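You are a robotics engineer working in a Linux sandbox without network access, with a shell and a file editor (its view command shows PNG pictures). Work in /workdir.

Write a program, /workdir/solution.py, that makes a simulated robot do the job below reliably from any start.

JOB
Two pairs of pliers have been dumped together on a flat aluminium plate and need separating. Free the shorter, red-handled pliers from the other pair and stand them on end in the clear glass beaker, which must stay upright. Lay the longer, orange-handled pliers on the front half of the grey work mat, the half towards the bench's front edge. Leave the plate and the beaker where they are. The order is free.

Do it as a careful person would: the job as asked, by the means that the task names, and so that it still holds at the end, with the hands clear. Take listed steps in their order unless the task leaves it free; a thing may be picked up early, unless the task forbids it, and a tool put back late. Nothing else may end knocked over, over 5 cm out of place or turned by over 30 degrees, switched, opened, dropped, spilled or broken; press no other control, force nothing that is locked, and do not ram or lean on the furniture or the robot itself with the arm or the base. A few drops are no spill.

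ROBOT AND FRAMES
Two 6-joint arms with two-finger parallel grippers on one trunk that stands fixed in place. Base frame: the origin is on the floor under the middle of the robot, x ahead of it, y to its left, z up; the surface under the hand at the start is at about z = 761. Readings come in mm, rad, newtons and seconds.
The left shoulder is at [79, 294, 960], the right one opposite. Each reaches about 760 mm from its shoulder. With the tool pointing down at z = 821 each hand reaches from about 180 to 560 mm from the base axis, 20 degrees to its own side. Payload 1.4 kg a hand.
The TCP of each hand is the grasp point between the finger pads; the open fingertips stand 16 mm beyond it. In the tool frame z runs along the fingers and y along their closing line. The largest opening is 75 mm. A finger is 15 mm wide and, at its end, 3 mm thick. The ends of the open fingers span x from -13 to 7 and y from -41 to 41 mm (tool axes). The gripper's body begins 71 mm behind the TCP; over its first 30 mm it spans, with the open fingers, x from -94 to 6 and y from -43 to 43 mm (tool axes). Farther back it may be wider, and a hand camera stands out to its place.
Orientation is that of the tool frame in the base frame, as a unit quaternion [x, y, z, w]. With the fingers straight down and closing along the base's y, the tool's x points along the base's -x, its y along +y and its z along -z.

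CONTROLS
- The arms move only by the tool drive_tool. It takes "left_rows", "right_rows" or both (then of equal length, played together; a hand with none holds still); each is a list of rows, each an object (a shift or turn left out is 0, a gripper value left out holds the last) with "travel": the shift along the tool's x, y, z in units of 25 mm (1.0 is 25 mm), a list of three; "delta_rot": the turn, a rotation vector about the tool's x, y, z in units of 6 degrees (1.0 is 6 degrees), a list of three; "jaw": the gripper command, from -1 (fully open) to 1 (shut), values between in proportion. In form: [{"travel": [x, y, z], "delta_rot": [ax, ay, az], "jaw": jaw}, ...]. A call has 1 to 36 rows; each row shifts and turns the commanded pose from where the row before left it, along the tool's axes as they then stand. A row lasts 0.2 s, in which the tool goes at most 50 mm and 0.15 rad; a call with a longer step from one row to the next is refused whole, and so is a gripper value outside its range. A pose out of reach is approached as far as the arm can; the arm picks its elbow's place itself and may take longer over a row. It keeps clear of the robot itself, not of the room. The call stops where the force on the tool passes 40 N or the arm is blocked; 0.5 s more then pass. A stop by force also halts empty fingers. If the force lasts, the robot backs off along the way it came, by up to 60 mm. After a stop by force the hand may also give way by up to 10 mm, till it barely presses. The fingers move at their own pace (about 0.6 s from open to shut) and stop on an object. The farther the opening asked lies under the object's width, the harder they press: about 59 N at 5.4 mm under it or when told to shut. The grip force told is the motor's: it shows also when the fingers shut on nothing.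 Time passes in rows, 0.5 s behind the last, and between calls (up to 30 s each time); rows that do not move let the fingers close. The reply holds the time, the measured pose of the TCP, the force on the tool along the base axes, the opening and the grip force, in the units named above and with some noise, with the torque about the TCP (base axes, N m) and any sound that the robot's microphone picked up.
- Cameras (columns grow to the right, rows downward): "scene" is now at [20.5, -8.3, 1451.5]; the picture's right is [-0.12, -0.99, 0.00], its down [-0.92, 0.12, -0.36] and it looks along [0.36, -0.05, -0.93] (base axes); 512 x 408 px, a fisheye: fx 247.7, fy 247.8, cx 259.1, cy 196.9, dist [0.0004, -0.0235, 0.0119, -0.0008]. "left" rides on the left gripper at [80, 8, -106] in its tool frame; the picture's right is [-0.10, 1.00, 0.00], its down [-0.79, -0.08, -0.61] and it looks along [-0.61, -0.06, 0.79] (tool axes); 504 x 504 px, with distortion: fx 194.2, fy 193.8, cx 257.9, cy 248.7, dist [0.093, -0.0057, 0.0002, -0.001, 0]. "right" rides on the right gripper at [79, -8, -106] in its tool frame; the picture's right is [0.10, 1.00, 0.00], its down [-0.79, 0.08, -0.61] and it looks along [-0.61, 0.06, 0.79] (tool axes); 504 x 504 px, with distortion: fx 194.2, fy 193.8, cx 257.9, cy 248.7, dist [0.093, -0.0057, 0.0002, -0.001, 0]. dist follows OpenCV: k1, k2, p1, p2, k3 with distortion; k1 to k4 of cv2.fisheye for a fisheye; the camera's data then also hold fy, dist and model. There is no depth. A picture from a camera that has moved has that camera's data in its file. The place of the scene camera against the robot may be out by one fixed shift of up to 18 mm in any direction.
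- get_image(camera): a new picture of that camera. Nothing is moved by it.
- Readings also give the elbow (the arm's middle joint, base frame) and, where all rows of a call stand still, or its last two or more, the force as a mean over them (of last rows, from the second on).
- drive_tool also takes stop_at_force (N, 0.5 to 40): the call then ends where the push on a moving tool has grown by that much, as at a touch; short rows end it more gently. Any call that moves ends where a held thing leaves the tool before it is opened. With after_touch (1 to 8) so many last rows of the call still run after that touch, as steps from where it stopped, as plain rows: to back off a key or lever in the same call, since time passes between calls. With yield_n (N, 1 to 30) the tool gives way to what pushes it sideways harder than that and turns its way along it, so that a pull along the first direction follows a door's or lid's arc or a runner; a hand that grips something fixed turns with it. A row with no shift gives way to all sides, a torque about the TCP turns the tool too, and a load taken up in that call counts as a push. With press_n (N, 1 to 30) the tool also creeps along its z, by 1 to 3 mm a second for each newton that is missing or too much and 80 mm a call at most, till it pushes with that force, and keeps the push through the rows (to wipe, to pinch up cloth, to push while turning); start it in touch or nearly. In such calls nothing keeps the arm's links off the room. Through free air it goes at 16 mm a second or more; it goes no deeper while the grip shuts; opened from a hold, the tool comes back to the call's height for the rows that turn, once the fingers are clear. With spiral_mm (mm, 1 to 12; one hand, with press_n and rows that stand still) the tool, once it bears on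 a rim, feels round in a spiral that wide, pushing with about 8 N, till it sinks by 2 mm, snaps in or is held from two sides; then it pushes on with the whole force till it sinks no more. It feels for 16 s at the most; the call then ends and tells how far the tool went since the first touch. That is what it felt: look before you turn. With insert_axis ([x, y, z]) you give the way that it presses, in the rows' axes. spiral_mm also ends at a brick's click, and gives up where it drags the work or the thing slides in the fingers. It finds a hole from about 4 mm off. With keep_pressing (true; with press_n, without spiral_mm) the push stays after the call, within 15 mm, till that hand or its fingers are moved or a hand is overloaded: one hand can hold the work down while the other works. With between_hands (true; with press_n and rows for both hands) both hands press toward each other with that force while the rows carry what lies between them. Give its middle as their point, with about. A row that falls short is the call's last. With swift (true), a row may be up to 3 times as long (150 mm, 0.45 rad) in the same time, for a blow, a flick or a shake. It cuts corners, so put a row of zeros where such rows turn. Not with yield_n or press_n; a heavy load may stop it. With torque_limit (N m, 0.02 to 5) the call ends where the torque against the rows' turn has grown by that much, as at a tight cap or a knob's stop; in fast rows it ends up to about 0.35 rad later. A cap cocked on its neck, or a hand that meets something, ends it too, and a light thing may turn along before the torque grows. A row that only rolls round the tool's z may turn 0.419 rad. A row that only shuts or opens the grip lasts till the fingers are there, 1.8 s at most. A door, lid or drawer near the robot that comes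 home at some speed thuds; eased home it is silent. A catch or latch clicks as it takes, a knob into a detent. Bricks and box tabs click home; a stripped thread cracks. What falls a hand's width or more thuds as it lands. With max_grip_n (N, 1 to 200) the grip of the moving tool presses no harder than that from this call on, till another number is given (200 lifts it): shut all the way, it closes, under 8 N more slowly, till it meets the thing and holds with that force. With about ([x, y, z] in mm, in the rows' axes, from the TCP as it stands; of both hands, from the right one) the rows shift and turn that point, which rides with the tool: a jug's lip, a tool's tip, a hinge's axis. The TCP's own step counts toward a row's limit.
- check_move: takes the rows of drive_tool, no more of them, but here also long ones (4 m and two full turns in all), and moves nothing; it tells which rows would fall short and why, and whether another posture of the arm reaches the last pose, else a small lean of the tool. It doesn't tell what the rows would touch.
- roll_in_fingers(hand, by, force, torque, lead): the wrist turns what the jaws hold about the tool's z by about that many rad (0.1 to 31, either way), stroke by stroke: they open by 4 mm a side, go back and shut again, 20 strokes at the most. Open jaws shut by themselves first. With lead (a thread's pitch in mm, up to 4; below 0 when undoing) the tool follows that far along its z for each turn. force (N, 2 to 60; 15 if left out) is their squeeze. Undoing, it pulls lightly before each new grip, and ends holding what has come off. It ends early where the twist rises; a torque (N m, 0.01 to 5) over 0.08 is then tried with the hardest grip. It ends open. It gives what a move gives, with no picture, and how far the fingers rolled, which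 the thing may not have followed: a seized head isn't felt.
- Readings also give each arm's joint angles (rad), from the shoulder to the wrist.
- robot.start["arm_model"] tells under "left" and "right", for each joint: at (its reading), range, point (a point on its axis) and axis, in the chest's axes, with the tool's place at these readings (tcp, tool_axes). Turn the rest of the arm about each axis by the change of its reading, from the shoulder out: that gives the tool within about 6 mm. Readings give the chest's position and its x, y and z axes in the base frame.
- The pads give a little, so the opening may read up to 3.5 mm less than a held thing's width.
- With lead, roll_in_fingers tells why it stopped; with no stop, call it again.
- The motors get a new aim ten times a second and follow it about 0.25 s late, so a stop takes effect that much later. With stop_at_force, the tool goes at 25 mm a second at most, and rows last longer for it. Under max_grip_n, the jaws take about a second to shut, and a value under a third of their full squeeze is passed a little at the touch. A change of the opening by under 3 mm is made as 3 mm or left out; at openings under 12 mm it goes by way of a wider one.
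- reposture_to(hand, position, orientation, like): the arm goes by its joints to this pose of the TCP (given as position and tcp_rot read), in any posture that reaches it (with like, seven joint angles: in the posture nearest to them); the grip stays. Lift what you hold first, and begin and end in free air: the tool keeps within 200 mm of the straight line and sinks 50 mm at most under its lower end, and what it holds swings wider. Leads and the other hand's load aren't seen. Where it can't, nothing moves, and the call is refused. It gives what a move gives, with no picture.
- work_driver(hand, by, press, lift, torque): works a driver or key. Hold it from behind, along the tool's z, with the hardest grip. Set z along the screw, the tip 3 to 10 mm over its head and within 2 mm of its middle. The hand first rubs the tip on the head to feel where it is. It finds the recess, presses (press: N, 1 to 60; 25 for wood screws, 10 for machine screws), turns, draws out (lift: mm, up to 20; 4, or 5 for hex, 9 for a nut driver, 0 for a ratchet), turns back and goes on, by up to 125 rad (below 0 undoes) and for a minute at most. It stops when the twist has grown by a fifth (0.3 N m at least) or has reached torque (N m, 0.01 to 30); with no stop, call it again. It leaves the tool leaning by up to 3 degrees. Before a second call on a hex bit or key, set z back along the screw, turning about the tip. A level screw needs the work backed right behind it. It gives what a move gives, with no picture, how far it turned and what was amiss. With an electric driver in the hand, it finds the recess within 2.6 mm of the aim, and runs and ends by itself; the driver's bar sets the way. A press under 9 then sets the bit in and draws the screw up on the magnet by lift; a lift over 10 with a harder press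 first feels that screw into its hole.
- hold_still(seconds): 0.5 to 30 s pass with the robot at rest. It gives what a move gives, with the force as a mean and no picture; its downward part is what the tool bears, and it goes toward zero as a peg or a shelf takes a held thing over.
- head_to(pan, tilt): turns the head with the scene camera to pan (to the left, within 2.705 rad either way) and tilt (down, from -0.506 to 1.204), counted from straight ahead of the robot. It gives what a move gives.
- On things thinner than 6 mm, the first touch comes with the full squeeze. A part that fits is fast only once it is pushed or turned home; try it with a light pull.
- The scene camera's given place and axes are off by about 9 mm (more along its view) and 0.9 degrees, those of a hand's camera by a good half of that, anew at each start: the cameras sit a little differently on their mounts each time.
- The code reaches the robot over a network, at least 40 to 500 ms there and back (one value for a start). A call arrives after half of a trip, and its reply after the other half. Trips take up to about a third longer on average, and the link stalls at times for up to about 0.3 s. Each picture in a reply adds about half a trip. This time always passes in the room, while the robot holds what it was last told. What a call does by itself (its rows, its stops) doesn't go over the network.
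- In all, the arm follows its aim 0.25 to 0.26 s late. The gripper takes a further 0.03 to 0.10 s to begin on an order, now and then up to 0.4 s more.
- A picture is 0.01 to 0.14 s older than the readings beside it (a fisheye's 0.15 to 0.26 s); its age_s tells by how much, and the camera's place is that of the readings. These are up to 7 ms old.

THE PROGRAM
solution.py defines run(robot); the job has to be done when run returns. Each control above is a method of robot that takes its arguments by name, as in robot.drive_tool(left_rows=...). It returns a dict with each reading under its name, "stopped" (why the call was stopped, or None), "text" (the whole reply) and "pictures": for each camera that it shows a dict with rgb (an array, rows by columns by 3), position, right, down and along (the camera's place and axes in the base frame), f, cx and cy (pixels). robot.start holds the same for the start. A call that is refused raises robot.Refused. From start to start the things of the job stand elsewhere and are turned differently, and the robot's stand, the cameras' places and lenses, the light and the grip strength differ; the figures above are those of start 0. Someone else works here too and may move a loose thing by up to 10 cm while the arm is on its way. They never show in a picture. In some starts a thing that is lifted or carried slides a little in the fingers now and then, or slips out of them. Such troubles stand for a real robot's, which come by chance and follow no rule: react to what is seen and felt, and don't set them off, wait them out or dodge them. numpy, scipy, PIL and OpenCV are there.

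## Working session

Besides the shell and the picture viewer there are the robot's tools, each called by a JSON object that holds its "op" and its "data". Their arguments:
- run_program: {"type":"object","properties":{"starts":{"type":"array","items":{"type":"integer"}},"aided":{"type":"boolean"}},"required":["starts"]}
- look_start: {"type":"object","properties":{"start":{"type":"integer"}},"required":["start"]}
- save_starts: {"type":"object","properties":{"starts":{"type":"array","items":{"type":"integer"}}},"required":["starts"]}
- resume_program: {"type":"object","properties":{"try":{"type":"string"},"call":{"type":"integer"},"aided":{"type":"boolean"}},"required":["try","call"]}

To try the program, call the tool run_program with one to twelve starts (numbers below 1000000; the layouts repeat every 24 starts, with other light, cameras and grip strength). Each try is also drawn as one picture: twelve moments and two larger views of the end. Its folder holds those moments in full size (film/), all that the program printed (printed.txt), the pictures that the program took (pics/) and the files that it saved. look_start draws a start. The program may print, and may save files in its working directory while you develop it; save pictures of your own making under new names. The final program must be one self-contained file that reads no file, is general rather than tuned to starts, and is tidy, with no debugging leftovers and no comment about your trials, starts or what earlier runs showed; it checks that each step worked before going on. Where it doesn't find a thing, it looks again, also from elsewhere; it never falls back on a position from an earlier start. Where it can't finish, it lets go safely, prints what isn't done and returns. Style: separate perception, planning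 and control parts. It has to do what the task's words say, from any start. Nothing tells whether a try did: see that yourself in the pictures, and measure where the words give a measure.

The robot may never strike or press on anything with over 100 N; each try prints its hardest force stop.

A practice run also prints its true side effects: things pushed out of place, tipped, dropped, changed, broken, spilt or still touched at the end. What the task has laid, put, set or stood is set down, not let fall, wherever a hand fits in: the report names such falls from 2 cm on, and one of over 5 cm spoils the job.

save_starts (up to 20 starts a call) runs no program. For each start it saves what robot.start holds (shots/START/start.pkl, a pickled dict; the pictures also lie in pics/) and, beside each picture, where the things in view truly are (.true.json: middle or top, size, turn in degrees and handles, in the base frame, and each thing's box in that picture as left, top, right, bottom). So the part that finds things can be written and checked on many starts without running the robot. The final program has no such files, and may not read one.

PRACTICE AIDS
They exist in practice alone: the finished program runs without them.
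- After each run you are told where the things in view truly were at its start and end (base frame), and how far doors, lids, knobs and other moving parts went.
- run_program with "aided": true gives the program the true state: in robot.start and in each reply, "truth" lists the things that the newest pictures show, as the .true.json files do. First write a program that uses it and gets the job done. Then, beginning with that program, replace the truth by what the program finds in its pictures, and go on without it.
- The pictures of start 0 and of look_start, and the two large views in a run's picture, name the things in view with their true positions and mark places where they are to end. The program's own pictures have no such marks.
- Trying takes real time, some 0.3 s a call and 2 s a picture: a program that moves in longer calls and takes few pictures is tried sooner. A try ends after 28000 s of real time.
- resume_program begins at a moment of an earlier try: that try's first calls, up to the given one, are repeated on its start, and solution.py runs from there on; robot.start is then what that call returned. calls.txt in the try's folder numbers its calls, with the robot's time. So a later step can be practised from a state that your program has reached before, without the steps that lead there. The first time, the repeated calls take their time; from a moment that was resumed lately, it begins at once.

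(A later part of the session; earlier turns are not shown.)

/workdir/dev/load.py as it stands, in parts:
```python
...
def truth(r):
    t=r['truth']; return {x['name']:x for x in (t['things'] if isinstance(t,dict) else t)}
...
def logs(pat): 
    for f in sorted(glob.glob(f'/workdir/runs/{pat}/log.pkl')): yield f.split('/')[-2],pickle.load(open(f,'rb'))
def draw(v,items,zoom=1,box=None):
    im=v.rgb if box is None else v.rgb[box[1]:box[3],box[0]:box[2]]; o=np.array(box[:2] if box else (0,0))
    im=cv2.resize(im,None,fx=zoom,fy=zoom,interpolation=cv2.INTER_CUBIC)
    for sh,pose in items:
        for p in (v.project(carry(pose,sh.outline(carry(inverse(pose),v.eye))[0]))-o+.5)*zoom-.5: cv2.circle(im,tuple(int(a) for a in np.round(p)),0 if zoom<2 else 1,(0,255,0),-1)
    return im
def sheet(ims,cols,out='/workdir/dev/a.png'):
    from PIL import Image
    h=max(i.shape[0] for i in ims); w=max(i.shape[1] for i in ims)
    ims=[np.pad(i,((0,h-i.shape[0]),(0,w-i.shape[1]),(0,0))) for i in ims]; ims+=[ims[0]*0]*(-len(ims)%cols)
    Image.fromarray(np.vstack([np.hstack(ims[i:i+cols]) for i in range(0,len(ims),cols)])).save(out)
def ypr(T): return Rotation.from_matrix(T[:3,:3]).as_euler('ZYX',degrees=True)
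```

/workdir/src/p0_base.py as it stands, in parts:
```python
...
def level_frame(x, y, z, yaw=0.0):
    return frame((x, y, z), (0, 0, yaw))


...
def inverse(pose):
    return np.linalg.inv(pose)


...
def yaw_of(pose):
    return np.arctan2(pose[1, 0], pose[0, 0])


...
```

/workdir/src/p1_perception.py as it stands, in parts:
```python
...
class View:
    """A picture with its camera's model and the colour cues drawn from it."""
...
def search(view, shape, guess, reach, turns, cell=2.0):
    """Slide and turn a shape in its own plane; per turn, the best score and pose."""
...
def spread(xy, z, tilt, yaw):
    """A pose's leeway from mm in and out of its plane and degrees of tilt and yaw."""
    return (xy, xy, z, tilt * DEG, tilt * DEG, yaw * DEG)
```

```bash
cd /workdir; cat src/p0_base.py src/p1_perception.py
```

```text
"""Separate two pairs of pliers: red on end into the beaker, orange onto the mat.

The file has four parts: geometry, perception, planning and control.
Lengths are in mm, angles in rad, poses are 4 x 4 matrices. The "world" is
the base frame as the scene camera sees it; each hand is tied to that world
anew with every picture that it takes.
"""
from dataclasses import dataclass
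from functools import cached_property

import cv2
import numpy as np
from scipy import ndimage
from scipy.interpolate import CubicSpline
from scipy.spatial.transform import Rotation

# ============================================================================
# Geometry
# ============================================================================

DEG = np.pi / 180
UP = np.array([0.0, 0.0, 1.0])

BENCH_Z = 761.0
MAT_Z = BENCH_Z + 1.0
PLATE_Z = BENCH_Z + 8.0
MAT_SIZE = (380.0, 540.0)
PLATE_SIZE = (130.0, 240.0)
RIM_RADIUS = 34.0
RIM_Z = BENCH_Z + 93.5
BEAKER_DEPTH = 89.5

FULL_OPENING = 75.0
FINGER_END = np.array([[7.0, 0.0, 16.0], [-8.0, 0.0, 16.0]])


def frame(position=(0, 0, 0), turn=(0, 0, 0)):
    """A pose from a position and a rotation vector or matrix."""
    turn = np.asarray(turn, float)
    pose = np.eye(4)
    pose[:3, :3] = turn if turn.ndim == 2 else Rotation.from_rotvec(turn).as_matrix()
    pose[:3, 3] = position
    return pose


def level_frame(x, y, z, yaw=0.0):
    return frame((x, y, z), (0, 0, yaw))


def shifted(pose, shift):
    """The pose moved along the world's axes."""
    return frame(shift) @ pose


def inverse(pose):
    return np.linalg.inv(pose)


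def carry(pose, points):
    """Points given in a pose's own axes, in the axes that the pose is given in."""
    return np.asarray(points, float) @ pose[:3, :3].T + pose[:3, 3]


def unit(vectors):
    vectors = np.asarray(vectors, float)
    return vectors / (np.linalg.norm(vectors, axis=-1, keepdims=True) + 1e-12)


def yaw_of(pose):
    return np.arctan2(pose[1, 0], pose[0, 0])


def turn_between(start, end):
    """The rotation vector from one pose to another, in the first one's axes."""
    return Rotation.from_matrix(start[:3, :3].T @ end[:3, :3]).as_rotvec()


def gap(first, second):
    """Distance and angle between two poses."""
    return (np.linalg.norm(first[:3, 3] - second[:3, 3]),
            np.linalg.norm(turn_between(first, second)))


def line_between(start, end, step, turn_step):
    """Evenly spaced poses after start, up to and including end."""
    distance, angle = gap(start, end)
    count = max(1, int(np.ceil(max(distance / step, angle / turn_step))))
    share = np.arange(1, count + 1)[:, None] / count
    poses = np.tile(np.eye(4), (count, 1, 1))
    turns = Rotation.from_rotvec(share * turn_between(start, end)).as_matrix()
    poses[:, :3, :3] = start[:3, :3] @ turns
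    poses[:, :3, 3] = start[:3, 3] + share * (end[:3, 3] - start[:3, 3])
    return poses


# ============================================================================
# Perception
# ============================================================================

class View:
    """A picture with its camera's model and the colour cues drawn from it."""

    WOOD = (0.17, 0.45)  # log(red / green) and log(green / blue) of the bench

    def __init__(self, picture):
        self.rgb = np.asarray(picture["rgb"])
        axes = np.column_stack([picture["right"], picture["down"], picture["along"]])
        self.pose = frame(picture["position"], Rotation.from_matrix(axes).as_matrix())
        self.focal = np.array([picture["f"], picture.get("fy", picture["f"])])
        self.middle = np.array([picture["cx"], picture["cy"]])
        self.dist = np.zeros(5)
        given = picture.get("dist", ())
        self.dist[:len(given)] = given
        self.fisheye = picture.get("model") == "fisheye"
        self.open = np.ones(self.rgb.shape[:2], np.float32)

    @property
    def eye(self):
        return self.pose[:3, 3]

    def project(self, points):
        """Pixels of world points; what the lens cannot see lands outside the picture."""
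        x, y, z = np.moveaxis((points - self.eye) @ self.pose[:3, :3], -1, 0)
        k = self.dist
        radius = np.hypot(x, y) + 1e-9
        if self.fisheye:
            angle = np.minimum(np.arctan2(radius, z), 1.5)
            s = angle ** 2
            gain = angle * (1 + s * (k[0] + s * (k[1] + s * (k[2] + s * k[3])))) / radius
            u, v = x * gain, y * gain
        else:
            depth = np.maximum(z, radius / 2.2)
            a, b = x / depth, y / depth
            s = a * a + b * b
            gain = 1 + s * (k[0] + s * (k[1] + s * k[4]))
            u = a * gain + 2 * k[2] * a * b + k[3] * (s + 2 * a * a)
            v = b * gain + k[2] * (s + 2 * b * b) + 2 * k[3] * a * b
        return np.stack([u, v], -1) * self.focal + self.middle

    def hide(self, points, margin):
        """Leave out the pixels covered by the hull of these world points."""
        hull = cv2.convexHull(np.round(self.project(points)).astype(np.int32))
        cv2.fillConvexPoly(self.open, hull, 0)
        cv2.polylines(self.open, [hull], True, 0, 2 * margin + 1)

    @staticmethod
    def sample(image, pixels):
        return ndimage.map_coordinates(image, [pixels[..., 1], pixels[..., 0]], order=1)

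    @cached_property
    def _logs(self):
        return np.log(cv2.GaussianBlur(self.rgb.astype(np.float32), (0, 0), 0.6) + 8)

    @cached_property
    def chroma(self):
        """Log colour ratios, freed of the camera's cast by way of the wooden bench."""
        a = self._logs[..., 0] - self._logs[..., 1]
        b = self._logs[..., 1] - self._logs[..., 2]
        wood = (b > 0.22) & (b < 0.8) & (a > -0.15) & (a < 0.4) & (self.light > np.log(90))
        if wood.sum() < 2000:
            return a, b
        return a - np.median(a[wood]) + self.WOOD[0], b - np.median(b[wood]) + self.WOOD[1]

    @cached_property
    def light(self):
        return self._logs.mean(-1)

    # Each cue is near 1 on its thing and near 0 or below elsewhere.

    @cached_property
    def red(self):
        a, b = self.chroma
        return (a - b - 0.05) / 0.7

    @cached_property
    def orange(self):
        a, b = self.chroma
        return (np.minimum(a, b + 0.1) - 0.2) / 0.35

    @cached_property
    def grey(self):
        a, b = self.chroma
        return np.minimum((0.5 - b - 0.5 * a) / 0.4, 1.3) - 2 * np.maximum(a - 0.35, 0)

    @cached_property
    def dark(self):
        return 1 - np.exp(self.light) / 130

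    @cached_property
    def line(self):
        """Thin lines that are darker than what lies on both sides of them."""
        size = 5 if self.fisheye else 9
        kernel = cv2.getStructuringElement(cv2.MORPH_ELLIPSE, (size, size))
        depth = cv2.morphologyEx(self.light, cv2.MORPH_BLACKHAT, kernel)
        return np.tanh(depth / (0.15 if self.fisheye else 0.4))

    def edges(self, shape, pixels, across, radius):
        """How far along `across` the shape's edge lies from each pixel, and if there is one."""
        steps = np.arange(-radius - 2, radius + 2.01, 0.25)
        probes = pixels[:, None] + steps[:, None] * across[:, None]
        profile = self.sample(getattr(self, shape.cue), probes)
        if shape.cue == "line":
            strength = ndimage.gaussian_filter1d(profile, 4, axis=1)
        else:
            strength = -12 * ndimage.gaussian_filter1d(profile, 3, axis=1, order=1)
            strength *= np.roll(profile, 8, axis=1) > shape.inside
        blocked = ndimage.minimum_filter1d(self.sample(self.open, probes), 13, axis=1) < 0.99
        strength[blocked] = 0
        favour = (np.abs(steps) <= radius) * (1 - 0.4 * (steps / radius) ** 2)
        best = np.clip((np.minimum(strength, 2) * favour).argmax(1), 1, len(steps) - 2)
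        before, peak, after = (strength[np.arange(len(best)), best + i] for i in (-1, 0, 1))
        fine = (after - before) / np.maximum(4 * peak - 2 * before - 2 * after, 1e-6)
        return steps[best] + 0.25 * np.clip(fine, -1, 1), peak > 0.2, ~blocked[:, len(steps) // 2]


class Outline:
    """A shape whose outline looks the same from all sides."""

    inside = 0.4

    def __init__(self, cue, points, normals):
        self.cue, self.points, self.normals = cue, np.asarray(points), np.asarray(normals)

    def outline(self, eye):
        return self.points, self.normals

    @classmethod
    def rectangle(cls, size, spacing):
        corners = np.array([[-1, -1, 0], [1, -1, 0], [1, 1, 0], [-1, 1, 0]]) * [*size, 0] / 2
        points, normals = [], []
        for start, end in zip(corners, np.roll(corners, -1, axis=0)):
            for share in np.linspace(0.04, 0.96, int(np.linalg.norm(end - start) / spacing)):
                points.append(start + share * (end - start))
                normals.append(np.cross(unit(end - start), UP))
        return cls("grey", points, normals)

    @classmethod
    def ring(cls, radius):
        angles = np.linspace(0, 2 * np.pi, 72, endpoint=False)
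        normals = np.column_stack([np.cos(angles), np.sin(angles), 0 * angles])
        return cls("line", radius * normals, normals)

    @classmethod
    def fingertips(cls, opening):
        """The fingers' ends as the hand's camera sees them, in the tool's axes."""
        strokes = [((4, 0, 16), (-6, 0, 16), (0, -1, 0), 4),
                   ((-11, 0, 13), (-27, 0, -2), (0, -1, 0), 6),
                   ((7, 3.6, 12), (6, 7.5, -12), (0, 1, 0), 10),
                   ((7, 1.3, 16), (7, 1.9, 16), (1, 0, 1), 3)]
        points, normals = [], []
        for side in (np.array([1, 1, 1]), np.array([1, -1, 1])):
            for start, end, normal, count in strokes:
                points += list((np.linspace(start, end, count) + (0, opening / 2, 0)) * side)
                normals += [unit(normal) * side] * count
        shape = cls("dark", points, normals)
        shape.inside = -0.3
        return shape


class Pliers:
    """A pair of pliers, known by its two coloured handles.

    Its x runs toward the head, its z stands square on its flat side, and its
    origin lies midway between the handles.
    """

    inside = 0.4
    HALF_THICKNESS = 7.0

    def __init__(self, cue, collar, end, spread, radius, tip, head_half_width):
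        self.cue, self.collar, self.end, self.tip = cue, collar, end, tip
        self.head_half_width = head_half_width
        stations = np.linspace(end, collar, len(spread))
        self.spread = CubicSpline(stations, spread)
        self.radius = CubicSpline(stations, radius)

    def width(self, x):
        return 2 * float(self.spread(x) + self.radius(x))

    def outline(self, eye):
        x = np.linspace(self.end + 7, self.collar - 4, 20)
        points, normals = [], []
        for side in (1, -1):
            middles = np.column_stack([x, side * self.spread(x), 0 * x])
            along = np.column_stack([1 + 0 * x, side * self.spread(x, 1), 0 * x])
            across = unit(np.cross(along, middles - eye))
            axes = np.column_stack([self.radius(x), self.radius(x), self.HALF_THICKNESS + 0 * x])
            bulge = axes * unit(axes * across)
            points += [middles + bulge, middles - bulge]
            normals += [across, -across]

            cap = np.array([self.end + 5, side * self.spread(self.end), 0])
            sideways = unit(np.cross(cap - eye, (1, 0, 0)))
            back = unit(np.cross(cap - eye, sideways))
            fan = unit([back + k * sideways for k in (-0.6, -0.2, 0.2, 0.6)])
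            axes = np.array([5, self.radius(self.end), self.HALF_THICKNESS])
            points.append(cap + axes * unit(axes * fan))
            normals.append(fan)

            points.append([(self.collar, side * self.spread(self.collar) + y, 5) for y in (-2, 0, 2)])
            normals.append([(1, 0, 0)] * 3)
        return np.vstack(points), np.vstack(normals)

    @cached_property
    def footprint(self):
        """Points along the whole pair's outer edge and middle."""
        grips = np.linspace(self.end, self.collar, 9)
        head = np.linspace(self.collar, self.tip, 6)[1:]
        halves = [self.width(x) / 2 for x in grips] + [self.head_half_width] * len(head)
        return np.array([(x, side * half, 0) for x, half in zip([*grips, *head], halves)
                         for side in (-1, 0, 1)])


RED = Pliers("red", 51.2, -50.6, (20.3, 20.8, 20.3, 17.7, 13.2),
             (6.1, 6.4, 6.4, 6.8, 8.5), 122.0, 13.0)
ORANGE = Pliers("orange", 87.6, -80.3, (21.7, 22.5, 22.1, 19.0, 13.7),
                (6.2, 6.4, 6.2, 7.0, 9.0), 163.0, 28.0)
PLATE = Outline.rectangle(PLATE_SIZE, 6)
MAT = Outline.rectangle(MAT_SIZE, 12)
RIM = Outline.ring(RIM_RADIUS)


@dataclass
class Match:
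    pose: np.ndarray
    hits: int       # outline points that lie on an edge
    visible: int    # outline points that the picture could show

    @property
    def support(self):
        return self.hits / max(self.visible, 1)

    def sound(self, support, hits):
        return self.support >= support and self.hits >= hits


def search(view, shape, guess, reach, turns, cell=2.0):
    """Slide and turn a shape in its own plane; per turn, the best score and pose."""
    points, normals = shape.outline(1e4 * UP)
    if shape.cue == "line":
        taps, weights = [points, points - 7 * normals, points + 7 * normals], [1, -0.5, -0.5]
    else:
        taps, weights = [points - 4 * normals, points + 4 * normals], [1, -1]
    weights = np.repeat(weights, len(points)) / len(points)
    taps = np.vstack(taps)

    border = int(np.linalg.norm(taps[:, :2], axis=1).max() / cell) + 2
    half = (np.broadcast_to(reach, 2) / cell).astype(int)
    x, y = np.meshgrid(*(np.arange(-h - border, h + border + 1) * cell for h in half), indexing="ij")
    pixels = view.project(carry(guess, np.stack([x, y, 0 * x], -1)))
    neutral = 0.0 if shape.cue == "line" else 0.5
    plane = view.sample((np.clip(getattr(view, shape.cue), 0, 1) - neutral) * view.open, pixels)

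    found = []
    for turn in turns:
        score = np.zeros(2 * half + 1, np.float32)
        cells = np.round(carry(level_frame(0, 0, 0, turn), taps)[:, :2] / cell).astype(int) + border
        for (i, j), weight in zip(cells, weights.astype(np.float32)):
            score += weight * plane[i:i + score.shape[0], j:j + score.shape[1]]
        best = (np.unravel_index(score.argmax(), score.shape) - half) * cell
        found.append((float(score.max()), guess @ level_frame(*best, 0, turn)))
    return sorted(found, key=lambda entry: -entry[0])


def fit(view, shape, guess, spread, radii, start=None):
    """Adjust a shape's pose till its outline lies on the picture's edges.

    `spread` tells how far the pose may stray from the guess: three shifts and
    three turns along the shape's own axes.
    """
    state = np.zeros(6)
    if start is not None:
        state = np.r_[carry(inverse(guess), start[:3, 3]), turn_between(guess, start)]
    stiffness = np.diag(1 / np.asarray(spread, float) ** 2)
    nudges = np.diag([0.05] * 3 + [0.0005] * 3)

    def pose_at(values):
        return guess @ frame(values[:3], values[3:])

    for radius in radii:
        pose = pose_at(state)
        points, normals = shape.outline(carry(inverse(pose), view.eye))
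        pixels = view.project(carry(pose, points))
        tangents = np.cross(normals, UP if isinstance(shape, Outline) and shape.cue != "dark"
                            else points - carry(inverse(pose), view.eye))
        along = unit(view.project(carry(pose, points + unit(tangents))) - pixels)
        across = along[:, ::-1] * (1, -1)
        outward = view.project(carry(pose, points + normals)) - pixels
        across *= np.sign((across * outward).sum(1))[:, None]
        shift, found, visible = view.edges(shape, pixels, across, radius)
        goals, across, points = (pixels + shift[:, None] * across)[found], across[found], points[found]

        def misses(values):
            return ((view.project(carry(pose_at(values), points)) - goals) * across).sum(1)

        for _ in range(4):
            miss = misses(state)
            slope = np.column_stack([(misses(state + n) - miss) / n.sum() for n in nudges])
            weighted = slope.T / (1 + (miss / max(0.5, radius / 4)) ** 2)
            state = state - np.linalg.solve(weighted @ slope + stiffness,
                                            weighted @ miss + stiffness @ state)
    return Match(pose_at(state), int((np.abs(misses(state)) < 1.2).sum()), int(visible.sum()))


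def spread(xy, z, tilt, yaw):
    """A pose's leeway from mm in and out of its plane and degrees of tilt and yaw."""
    return (xy, xy, z, tilt * DEG, tilt * DEG, yaw * DEG)
```

```bash
cd /workdir; for f in load.py t1.py common.py kin.py explib.py; do echo "### $f"; cat dev/$f; done; echo; cat solution.py
```

```text
### load.py
import pickle,glob,numpy as np
np.set_printoptions(precision=1,suppress=True,linewidth=200)
exec(''.join(open(f).read() for f in sorted(glob.glob('/workdir/src/p*.py'))))
def truth(r):
    t=r['truth']; return {x['name']:x for x in (t['things'] if isinstance(t,dict) else t)}
def toolpose(r,h): return frame(r[h+'_position'],Rotation.from_quat(r[h+'_tcp_rot']).as_matrix())
def logs(pat): 
    for f in sorted(glob.glob(f'/workdir/runs/{pat}/log.pkl')): yield f.split('/')[-2],pickle.load(open(f,'rb'))
def draw(v,items,zoom=1,box=None):
    im=v.rgb if box is None else v.rgb[box[1]:box[3],box[0]:box[2]]; o=np.array(box[:2] if box else (0,0))
    im=cv2.resize(im,None,fx=zoom,fy=zoom,interpolation=cv2.INTER_CUBIC)
    for sh,pose in items:
        for p in (v.project(carry(pose,sh.outline(carry(inverse(pose),v.eye))[0]))-o+.5)*zoom-.5: cv2.circle(im,tuple(int(a) for a in np.round(p)),0 if zoom<2 else 1,(0,255,0),-1)
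    return im
def sheet(ims,cols,out='/workdir/dev/a.png'):
    from PIL import Image
    h=max(i.shape[0] for i in ims); w=max(i.shape[1] for i in ims)
    ims=[np.pad(i,((0,h-i.shape[0]),(0,w-i.shape[1]),(0,0))) for i in ims]; ims+=[ims[0]*0]*(-len(ims)%cols)
    Image.fromarray(np.vstack([np.hstack(ims[i:i+cols]) for i in range(0,len(ims),cols)])).save(out)
def ypr(T): return Rotation.from_matrix(T[:3,:3]).as_euler('ZYX',degrees=True)
### t1.py
from load import *
ims=[];S=[]
for n,G in logs('00[567]_*'):
    out=[]
    for c,r in [x for x in G['log'] if x[0]=='left' and x[1]['left_gripper_width']>74][:12]:
        v=View(r['pictures'][c]); T=toolpose(r,c); F=Outline.fingertips(r['left_gripper_width'])
        m=fit(v,F,T,(6,6,6,1e-4,1e-4,1e-4),(10,6,4,2,2)); out.append(np.r_[carry(inverse(T),m.pose[:3,3]),m.hits])
    out=np.array(out); print(n,len(out),np.median(out,0),out.std(0)); S.append(np.median(out,0))
    ims.append(draw(v,[(F,m.pose)],3,(170,205,340,285)))
print(np.mean(S,0),np.std(S,0)); sheet(ims[:9],3)
### common.py
import json,pickle,numpy as np
def things(s):
    out={}
    for c in ['scene','left','right']:
        d=json.load(open(f'/workdir/shots/{s}/pics/000_{c}.true.json'))
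        for t in d['things']:
            key=(t['name'],tuple(t.get('centre',t.get('top'))))
            out.setdefault(key,t)
    return list(out.values())
def start(s): return pickle.load(open(f'/workdir/shots/{s}/start.pkl','rb'))
### kin.py
import numpy as np
from scipy.spatial.transform import Rotation as Rot
from scipy.optimize import least_squares
def rodr(w):
    a=np.linalg.norm(w)
    if a<1e-12: return np.eye(3)
    k=w/a; K=np.array([[0,-k[2],k[1]],[k[2],0,-k[0]],[-k[1],k[0],0]])
    return np.eye(3)+np.sin(a)*K+(1-np.cos(a))*K@K
class Arm:
    def __init__(s,start,side):
        m=start['arm_model'][side]; keep=[0,1,3,4,5,6]
        o=np.array(start['chest position']); A=np.array(start['chest axes']).T
        s.at=np.array(m['at'])[keep]; s.rng=np.array(m['range'])[keep]
        s.pt=np.array(m['point'])[keep]@A.T+o; s.ax=np.array(m['axis'])[keep]@A.T
        s.ax/=np.linalg.norm(s.ax,axis=1)[:,None]
        s.p0=A@np.array(m['tcp'])+o; s.R0=Rot.from_matrix(A@np.array(m['tool_axes']).T).as_matrix()
    def fk(s,q):
        R=np.eye(3); t=np.zeros(3); P=[];W=[]
        for i in range(6):
            P.append(R@s.pt[i]+t); W.append(R@s.ax[i])
            Ri=rodr(s.ax[i]*(q[i]-s.at[i])); t=t+R@(s.pt[i]-Ri@s.pt[i]); R=R@Ri
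        return R@s.p0+t,R@s.R0,np.array(P),np.array(W)
    def ik(s,p,R,q0=None,it=40):
        q=np.array(s.at if q0 is None else q0,float)
        for _ in range(it):
            pp,RR,P,W=s.fk(q)
            e=np.r_[p-pp,200*Rot.from_matrix(R@RR.T).as_rotvec()]
            if np.linalg.norm(e)<0.2: break
            J=np.vstack([np.cross(W,pp-P).T,200*W.T])
            dq=J.T@np.linalg.solve(J@J.T+25*np.eye(6),e)
            m=np.abs(dq).max()
            if m>0.4: dq*=0.4/m
            q=np.clip(q+dq,s.rng[:,0],s.rng[:,1])
        return q,np.linalg.norm(e)
    def margin(s,q): return min((q-s.rng[:,0]).min(),(s.rng[:,1]-q).min())
### explib.py
import numpy as np, pickle, time
from scipy.spatial.transform import Rotation as Rot
np.set_printoptions(precision=2,suppress=True,linewidth=200)
def tool(az,lean=0,side=0):
    """tool x toward azimuth az (deg); z leans toward x by lean; side turns about x"""
    a=np.radians(az); x=np.array([np.cos(a),np.sin(a),0]); z=np.array([0,0,-1.])
    R=np.c_[x,np.cross(z,x),z]
    return R@Rot.from_euler('y',lean,degrees=True).as_matrix()@Rot.from_euler('x',side,degrees=True).as_matrix()
class Ex:
    verbose=False
    def __init__(s,robot):
        s.r=robot; s.last=robot.start; s.log=[]
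        s.cmd={h:s.pose(h) for h in('left','right')}
    def pose(s,h): return np.array(s.last[h+'_position']),Rot.from_quat(s.last[h+'_tcp_rot']).as_matrix()
    def rows(s,h,p,R,step=30,rot=0.12,jaw=None):
        p0,R0=s.cmd[h]; p=np.array(p,float); w=Rot.from_matrix(R0.T@R).as_rotvec()
        n=max(1,int(np.ceil(max(np.linalg.norm(p-p0)/step,np.linalg.norm(w)/rot))))
        rows=[]
        for i in range(n):
            Ri=R0@Rot.from_rotvec(w*i/n).as_matrix()
            r={'travel':(Ri.T@(p-p0)/n/25).tolist(),'delta_rot':(np.degrees(w)/n/6).tolist()}
            if jaw is not None: r['jaw']=jaw
            rows.append(r)
        return rows
    def go(s,h,p,R=None,step=30,jaw=None,**kw):
        if R is None: R=s.cmd[h][1]
        rows=s.rows(h,p,R,step,jaw=jaw)
        for i in range(0,len(rows),36):
            s.last=s.r.drive_tool(**{h+'_rows':rows[i:i+36]},**kw)
        s.cmd[h]=(np.array(p,float),R)
        pp,RR=s.pose(h)
        if s.verbose: print(h,'t',s.last['time'],'err',pp-p,np.degrees(Rot.from_matrix(RR@R.T).as_rotvec()),'F',s.last[h+'_wrist_force'],'w',s.last[h+'_gripper_width'],s.last['stopped'],list(s.last.get('pictures',{})),np.array(s.last[h+'_joint angles']))
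        return s.last
    def shot(s,c):
        r=dict(s.last); r.update(s.r.get_image(camera=c)); r['cmd']=dict(s.cmd); s.log.append((c,r)); return r
    def save(s):
        pickle.dump({'start':s.r.start,'log':s.log},open('log.pkl','wb'))

def truth(r):
    t=r['truth']; return {x['name']:x for x in (t['things'] if isinstance(t,dict) else t)}

import numpy as np
from scipy.spatial.transform import Rotation as Rot
from scipy.optimize import least_squares
def rodr(w):
    a=np.linalg.norm(w)
    if a<1e-12: return np.eye(3)
    k=w/a; K=np.array([[0,-k[2],k[1]],[k[2],0,-k[0]],[-k[1],k[0],0]])
    return np.eye(3)+np.sin(a)*K+(1-np.cos(a))*K@K
class Arm:
    def __init__(s,start,side):
        m=start['arm_model'][side]; keep=[0,1,3,4,5,6]
        o=np.array(start['chest position']); A=np.array(start['chest axes']).T
        s.at=np.array(m['at'])[keep]; s.rng=np.array(m['range'])[keep]
        s.pt=np.array(m['point'])[keep]@A.T+o; s.ax=np.array(m['axis'])[keep]@A.T
        s.ax/=np.linalg.norm(s.ax,axis=1)[:,None]
        s.p0=A@np.array(m['tcp'])+o; s.R0=Rot.from_matrix(A@np.array(m['tool_axes']).T).as_matrix()
    def fk(s,q):
        R=np.eye(3); t=np.zeros(3); P=[];W=[]
        for i in range(6):
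            P.append(R@s.pt[i]+t); W.append(R@s.ax[i])
            Ri=rodr(s.ax[i]*(q[i]-s.at[i])); t=t+R@(s.pt[i]-Ri@s.pt[i]); R=R@Ri
        return R@s.p0+t,R@s.R0,np.array(P),np.array(W)
    def ik(s,p,R,q0=None,it=40):
        q=np.array(s.at if q0 is None else q0,float)
        for _ in range(it):
            pp,RR,P,W=s.fk(q)
            e=np.r_[p-pp,200*Rot.from_matrix(R@RR.T).as_rotvec()]
            if np.linalg.norm(e)<0.2: break
            J=np.vstack([np.cross(W,pp-P).T,200*W.T])
            dq=J.T@np.linalg.solve(J@J.T+25*np.eye(6),e)
            m=np.abs(dq).max()
            if m>0.4: dq*=0.4/m
            q=np.clip(q+dq,s.rng[:,0],s.rng[:,1])
        return q,np.linalg.norm(e)
    def margin(s,q): return min((q-s.rng[:,0]).min(),(s.rng[:,1]-q).min())
import numpy as np, pickle, time
from scipy.spatial.transform import Rotation as Rot
np.set_printoptions(precision=2,suppress=True,linewidth=200)
def tool(az,lean=0,side=0):
    """tool x toward azimuth az (deg); z leans toward x by lean; side turns about x"""
    a=np.radians(az); x=np.array([np.cos(a),np.sin(a),0]); z=np.array([0,0,-1.])
    R=np.c_[x,np.cross(z,x),z]
    return R@Rot.from_euler('y',lean,degrees=True).as_matrix()@Rot.from_euler('x',side,degrees=True).as_matrix()
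class Ex:
    verbose=False
    def __init__(s,robot):
        s.r=robot; s.last=robot.start; s.log=[]
        s.cmd={h:s.pose(h) for h in('left','right')}
    def pose(s,h): return np.array(s.last[h+'_position']),Rot.from_quat(s.last[h+'_tcp_rot']).as_matrix()
    def rows(s,h,p,R,step=30,rot=0.12,jaw=None):
        p0,R0=s.cmd[h]; p=np.array(p,float); w=Rot.from_matrix(R0.T@R).as_rotvec()
        n=max(1,int(np.ceil(max(np.linalg.norm(p-p0)/step,np.linalg.norm(w)/rot))))
        rows=[]
        for i in range(n):
            Ri=R0@Rot.from_rotvec(w*i/n).as_matrix()
            r={'travel':(Ri.T@(p-p0)/n/25).tolist(),'delta_rot':(np.degrees(w)/n/6).tolist()}
            if jaw is not None: r['jaw']=jaw
            rows.append(r)
        return rows
    def go(s,h,p,R=None,step=30,jaw=None,**kw):
        if R is None: R=s.cmd[h][1]
        rows=s.rows(h,p,R,step,jaw=jaw)
        for i in range(0,len(rows),36):
            s.last=s.r.drive_tool(**{h+'_rows':rows[i:i+36]},**kw)
        s.cmd[h]=(np.array(p,float),R)
        pp,RR=s.pose(h)
        if s.verbose: print(h,'t',s.last['time'],'err',pp-p,np.degrees(Rot.from_matrix(RR@R.T).as_rotvec()),'F',s.last[h+'_wrist_force'],'w',s.last[h+'_gripper_width'],s.last['stopped'],list(s.last.get('pictures',{})),np.array(s.last[h+'_joint angles']))
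        return s.last
    def shot(s,c):
        r=dict(s.last); r.update(s.r.get_image(camera=c)); r['cmd']=dict(s.cmd); s.log.append((c,r)); return r
    def save(s):
        pickle.dump({'start':s.r.start,'log':s.log},open('log.pkl','wb'))

def truth(r):
    t=r['truth']; return {x['name']:x for x in (t['things'] if isinstance(t,dict) else t)}
def run(robot):
    e=Ex(robot); T=truth(robot.start)
    c=np.array(T['aluminium cooling plate']['centre'])
    def settle(h,p,R,n=6):
        out=[]
        for i in range(n):
            e.cmd[h]=e.pose(h); e.go(h,p,R); pp,RR=e.pose(h); out.append(np.r_[pp-p,np.degrees(Rot.from_matrix(RR@R.T).magnitude())])
        print(np.round(out,1).tolist())
    e.go('right',[230,-400,1020],tool(170))
    e.go('left',[300,60,930],tool(180,0)); settle('left',np.array([300,60,930.]),tool(180))
    e.go('right',[330,-200,1000],tool(250,0))
    for p,R in (([310,-90,990],tool(270,-30)),([310,-70,1000],tool(270,-35))):
        e.go('right',p,R); e.go('right',p); e.shot('right')
    e.go('right',[330,-200,1000],tool(250,0)); e.go('right',[230,-400,1020],tool(170))
    for az,lean in ((268,25),(268,10),(90,-25),(180,0)):
        R=tool(az,lean); p=np.array([c[0]+8,c[1]+45,850.])
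        if az==180: p=np.array([c[0]-45,c[1],850.])
        e.go('left',p+[0,0,60],tool(180)); e.go('left',p+[0,0,60],R); settle('left',p+[0,0,60],R,2); e.shot('left'); settle('left',p,R); e.shot('left')
        if az==268:
            p=p+[-55,0,0]; settle('left',p,R,2); e.go('left',p,R,jaw=0.7); e.go('left',p,R); 
        elif az==90:
            p=p+[-55,0,0]; settle('left',p,R,2); e.go('left',p,R,jaw=0.7); e.go('left',p,R); 
        settle('left',p-[0,0,45],R); e.shot('left'); z=[]
        for i in range(16):
            q=e.cmd['left'][0]-[0,0,2.5]; e.go('left',q,R); z.append((round(e.last['left_position'][2],1),round(e.last['left_wrist_force'][2]),e.last['stopped']))
            if i in(6,9,12,15): e.shot('left')
        print(az,lean,[a[:2] if a[2] is None else a for a in z])
        e.go('left',p+[0,0,30],R); e.go('left',p+[0,0,60],R,jaw=-1)
    e.save()
```

View /workdir/start0/pics/000_scene.png

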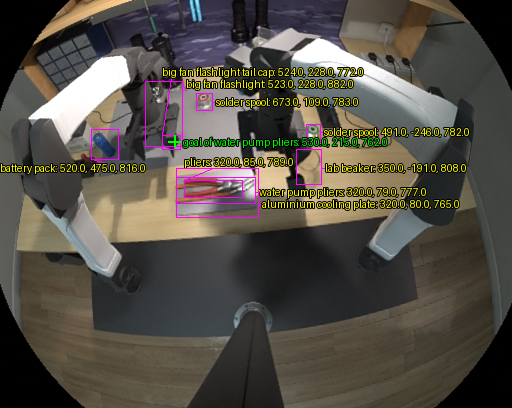

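```bash
cd /workdir/dev; cat > t0.py <<'E'
from load import *
G=dict(logs('006_start4'))['006_start4']
ims=[r['pictures'][c]['rgb'] for c,r in G['log']]
print([(c,list(r['pictures'])) for c,r in G['log']])
sheet(ims[:6],3)
import json
print(json.dumps(G['start']['truth'])[:3000])
print({k:v for k,v in G['start']['arm_model']['left'].items()})
E
python t0.py
```

```text
[('scene', ['scene']), ('left', ['left']), ('left', ['left']), ('left', ['left']), ('left', ['left']), ('left', ['left']), ('scene', ['scene'])]
[{"name": "pliers", "centre": [370.0, 35.0, 789.0], "size": [173.0, 40.0, 16.0], "yaw": -91.0, "tilt": 8, "foot_top_z": [776.0, 802.0], "handles": [[379.0, 75.0, 789.0]]}, {"name": "beaker", "top": [412.0, -258.0, 765.0], "size": [47.0, 47.0], "yaw": -101.0}, {"name": "water pump pliers", "centre": [370.0, 29.0, 777.0], "size": [243.0, 58.0, 17.0], "yaw": -90.0, "tilt": 1, "foot_top_z": [767.0, 786.0], "handles": [[370.0, 85.0, 776.0]]}, {"name": "grey work mat", "top": [580.0, 165.0, 762.0], "size": [540.0, 190.0], "yaw": -90.0}, {"name": "lab beaker", "centre": [412.0, -256.0, 808.0], "size": [75.0, 71.0, 95.0], "yaw": -101.0, "tilt": 0, "foot_top_z": [761.0, 856.0]}, {"name": "aluminium cooling plate", "centre": [370.0, 30.0, 765.0], "size": [240.0, 130.0, 8.0], "yaw": -90.0, "tilt": 0, "foot_top_z": [761.0, 769.0]}, {"name": "nail brush", "centre": [510.0, -185.0, 778.0], "size": [95.0, 36.0, 34.0], "yaw": -85.0, "tilt": 0, "foot_top_z": [761.0, 795.0]}, {"name": "cotton swab", "centre": [545.0, -95.0, 764.0], "size": [76.0, 5.0, 5.0], "yaw": -10.0, "tilt": 0, "foot_top_z": [762.0, 767.0]}, {"name": "big fan flashlight button", "centre": [540.0, 188.0, 910.0], "moves": "slides", "axis": [0.96, -0.29, 0.0], "now": -0.0, "shut_open": [0.0, 1.0]}, {"name": "big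 fan flashlight", "centre": [573.0, 178.0, 882.0], "size": [90.0, 91.0, 230.0], "yaw": 73.0, "tilt": 180, "foot_top_z": [767.0, 997.0]}, {"name": "solder spool", "centre": [541.0, -296.0, 782.0], "size": [46.0, 41.0, 43.0], "yaw": -60.0, "tilt": 0, "foot_top_z": [761.0, 804.0]}, {"name": "cotton swab", "centre": [596.0, -172.0, 763.0], "size": [76.0, 5.0, 5.0], "yaw": -3.0, "tilt": 0, "foot_top_z": [761.0, 765.0]}, {"name": "cotton swab", "centre": [592.0, -194.0, 763.0], "size": [76.0, 5.0, 5.0], "yaw": 4.0, "tilt": 0, "foot_top_z": [761.0, 765.0]}, {"name": "led board", "centre": [600.0, -85.0, 764.0], "size": [38.0, 38.0, 3.0], "yaw": -90.0, "tilt": 0, "foot_top_z": [762.0, 765.0]}, {"name": "fine tweezers arm", "centre": [634.0, -104.0, 765.0], "moves": "turns", "axis": [-0.47, 0.88, 0.0], "pivot": [590.0, -127.0, 763.0], "now": -0.0, "shut_open": [0.0, 2.0]}, {"name": "fine tweezers", "centre": [643.0, -99.0, 763.0], "size": [120.0, 9.0, 1.0], "yaw": 28.0, "tilt": 0, "foot_top_z": [762.0, 763.0]}]
{'at': [0.73339, 0.22934, 0.0, 1.41581, 1.49086, 1.56207, 0.73042], 'range': [[-2.58309, 3.01942], [-1.53589, 2.05949], [0.0, 0.0], [0.03491, 3.05433], [-1.53589, 1.53589], [0.03491, 3.10669], [-2.05949, 2.05949]], 'point': [[60.0, 300.0, -40.9], [74.8, 286.6, 0.0], [74.8, 286.6, 0.0], [119.4, 246.4, 257.1], [304.2, 79.9, 298.7], [333.9, 53.2, 224.9], [304.5, 79.2, 189.4]], 'axis': [[0.0, 0.0, -1.0], [0.6694, 0.7429, 0.0], [0.0, 0.0, 0.0], [0.6694, 0.7429, 0.0], [0.6694, 0.7429, 0.0], [0.7429, -0.6694, 0.0056], [0.0016, 0.0102, 0.9999]], 'slides': [False, False, False, False, False, False, False], 'tcp': [260.3, 78.0, 58.5], 'tool_axes': [[-1.0, 0.003, 0.0016], [0.003, 0.9999, -0.0102], [-0.0016, -0.0102, -0.9999]]}
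```

View /workdir/dev/a.png

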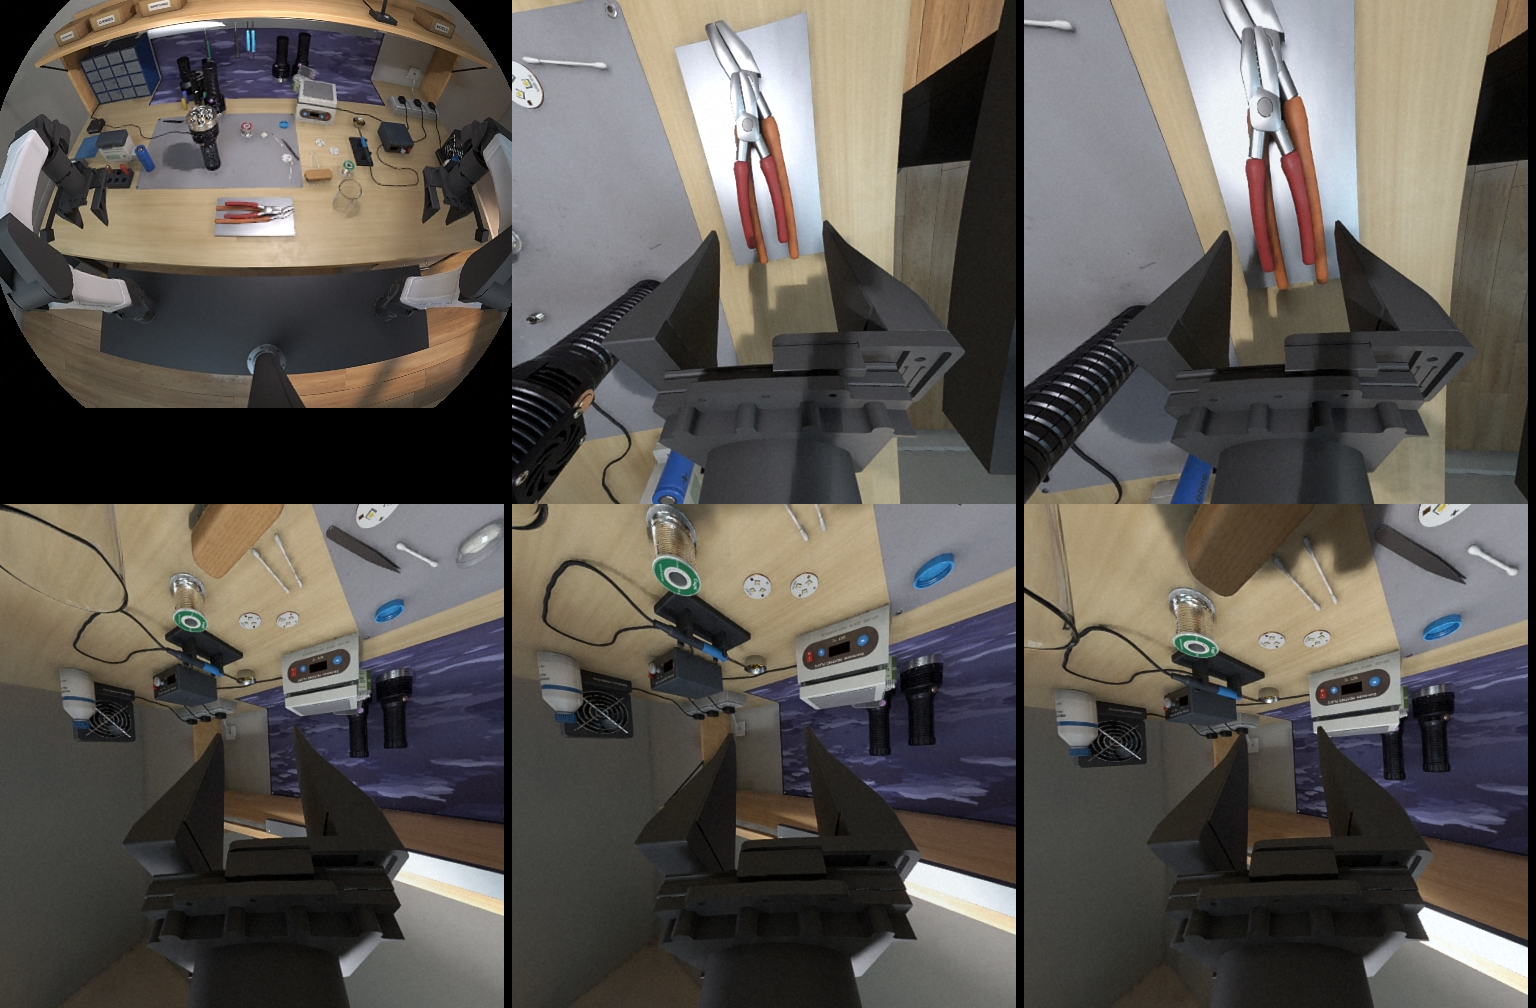

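```bash
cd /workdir
cat > src/p1b_survey.py <<'E'
def locate(view, shape, guess, reach, turns, leeway, radii, cell=2.0, tries=3):
    """Search for a shape round a guess, and refine the best places found."""
    matches = [fit(view, shape, pose, leeway, radii)
               for _, pose in search(view, shape, guess, reach, turns, cell)[:tries]]
    return max(matches, key=lambda match: match.hits)


def flattened(pose, z):
    return level_frame(pose[0, 3], pose[1, 3], z, yaw_of(pose))


E
cat > dev/t2.py <<'E'
from load import *
import time
ims=[]
for n,G in logs('006_*'):
    c,r=G['log'][0]; v=View(r['pictures'][c]); T=truth(G['start']); t0=time.time()
    pc=np.array(T['aluminium cooling plate']['centre'])
    mat=locate(v,MAT,level_frame(650,200,MAT_Z),(200,250),np.arange(-12,13,2)*DEG,spread(15,12,1,3),(4,3,2,2),cell=3)
    v.pose=flattened(mat.pose,MAT_Z)@inverse(mat.pose)@v.pose
    e=mat.pose[:3,3]-(pc+[305,135,-3])
    pl=locate(v,PLATE,level_frame(380,50,PLATE_Z),(200,300),np.arange(-90,90,4)*DEG,spread(10,1,.3,5),(3,2,2),cell=3)
    rim=locate(v,RIM,level_frame(380,0,RIM_Z),(200,450),[0],spread(5,2,.3,.01),(2,1.5),cell=2)
    red=locate(v,RED,level_frame(400,50,785),(250,450),np.arange(0,360,6)*DEG,spread(5,2,2,5),(2,1.5),cell=3)
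    org=locate(v,ORANGE,level_frame(400,50,778),(250,450),np.arange(0,360,6)*DEG,spread(5,2,2,5),(2,1.5),cell=3)
    o=pl.pose[:3,3]-pc-[0,0,4]; o[2]=0
    print(n,'mat',e,ypr(mat.pose),mat.hits,mat.visible,'plate',pl.pose[:3,3]-pc-[0,0,4],ypr(pl.pose)[0].round(1),pl.hits,'rim',(rim.pose[:3,3]-o-T['beaker']['top'])[:2],rim.hits,'red',(red.pose[:3,3]-o-pc-[8.6,40,0])[:2],ypr(red.pose)[0].round(),red.hits,'org',(org.pose[:3,3]-o-pc-[.2,40,0])[:2],ypr(org.pose)[0].round(),org.hits,round(time.time()-t0,1))
    ims.append(draw(v,[(MAT,flattened(mat.pose,MAT_Z)),(PLATE,pl.pose),(RIM,rim.pose)],1.9,(100,80,420,260)))
sheet(ims[:6],2)
E
cd dev; python t2.py
```

```text
Traceback (most recent call last):
  File "/workdir/dev/t2.py", line 15, in <module>
    print(n,'mat',e,ypr(mat.pose),mat.hits,mat.visible,'plate',pl.pose[:3,3]-pc-[0,0,4],ypr(pl.pose)[0].round(1),pl.hits,'rim',(rim.pose[:3,3]-o-T['beaker']['top'])[:2],rim.hits,'red',(red.pose[:3,3]-o-pc-[8.6,40,0])[:2],ypr(red.pose)[0].round(),red.hits,'org',(org.pose[:3,3]-o-pc-[.2,40,0])[:2],ypr(org.pose)[0].round(),org.hits,round(time.time()-t0,1))
                                                                                                                                                 ~^^^^^^^^^^
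KeyError: 'beaker'
```

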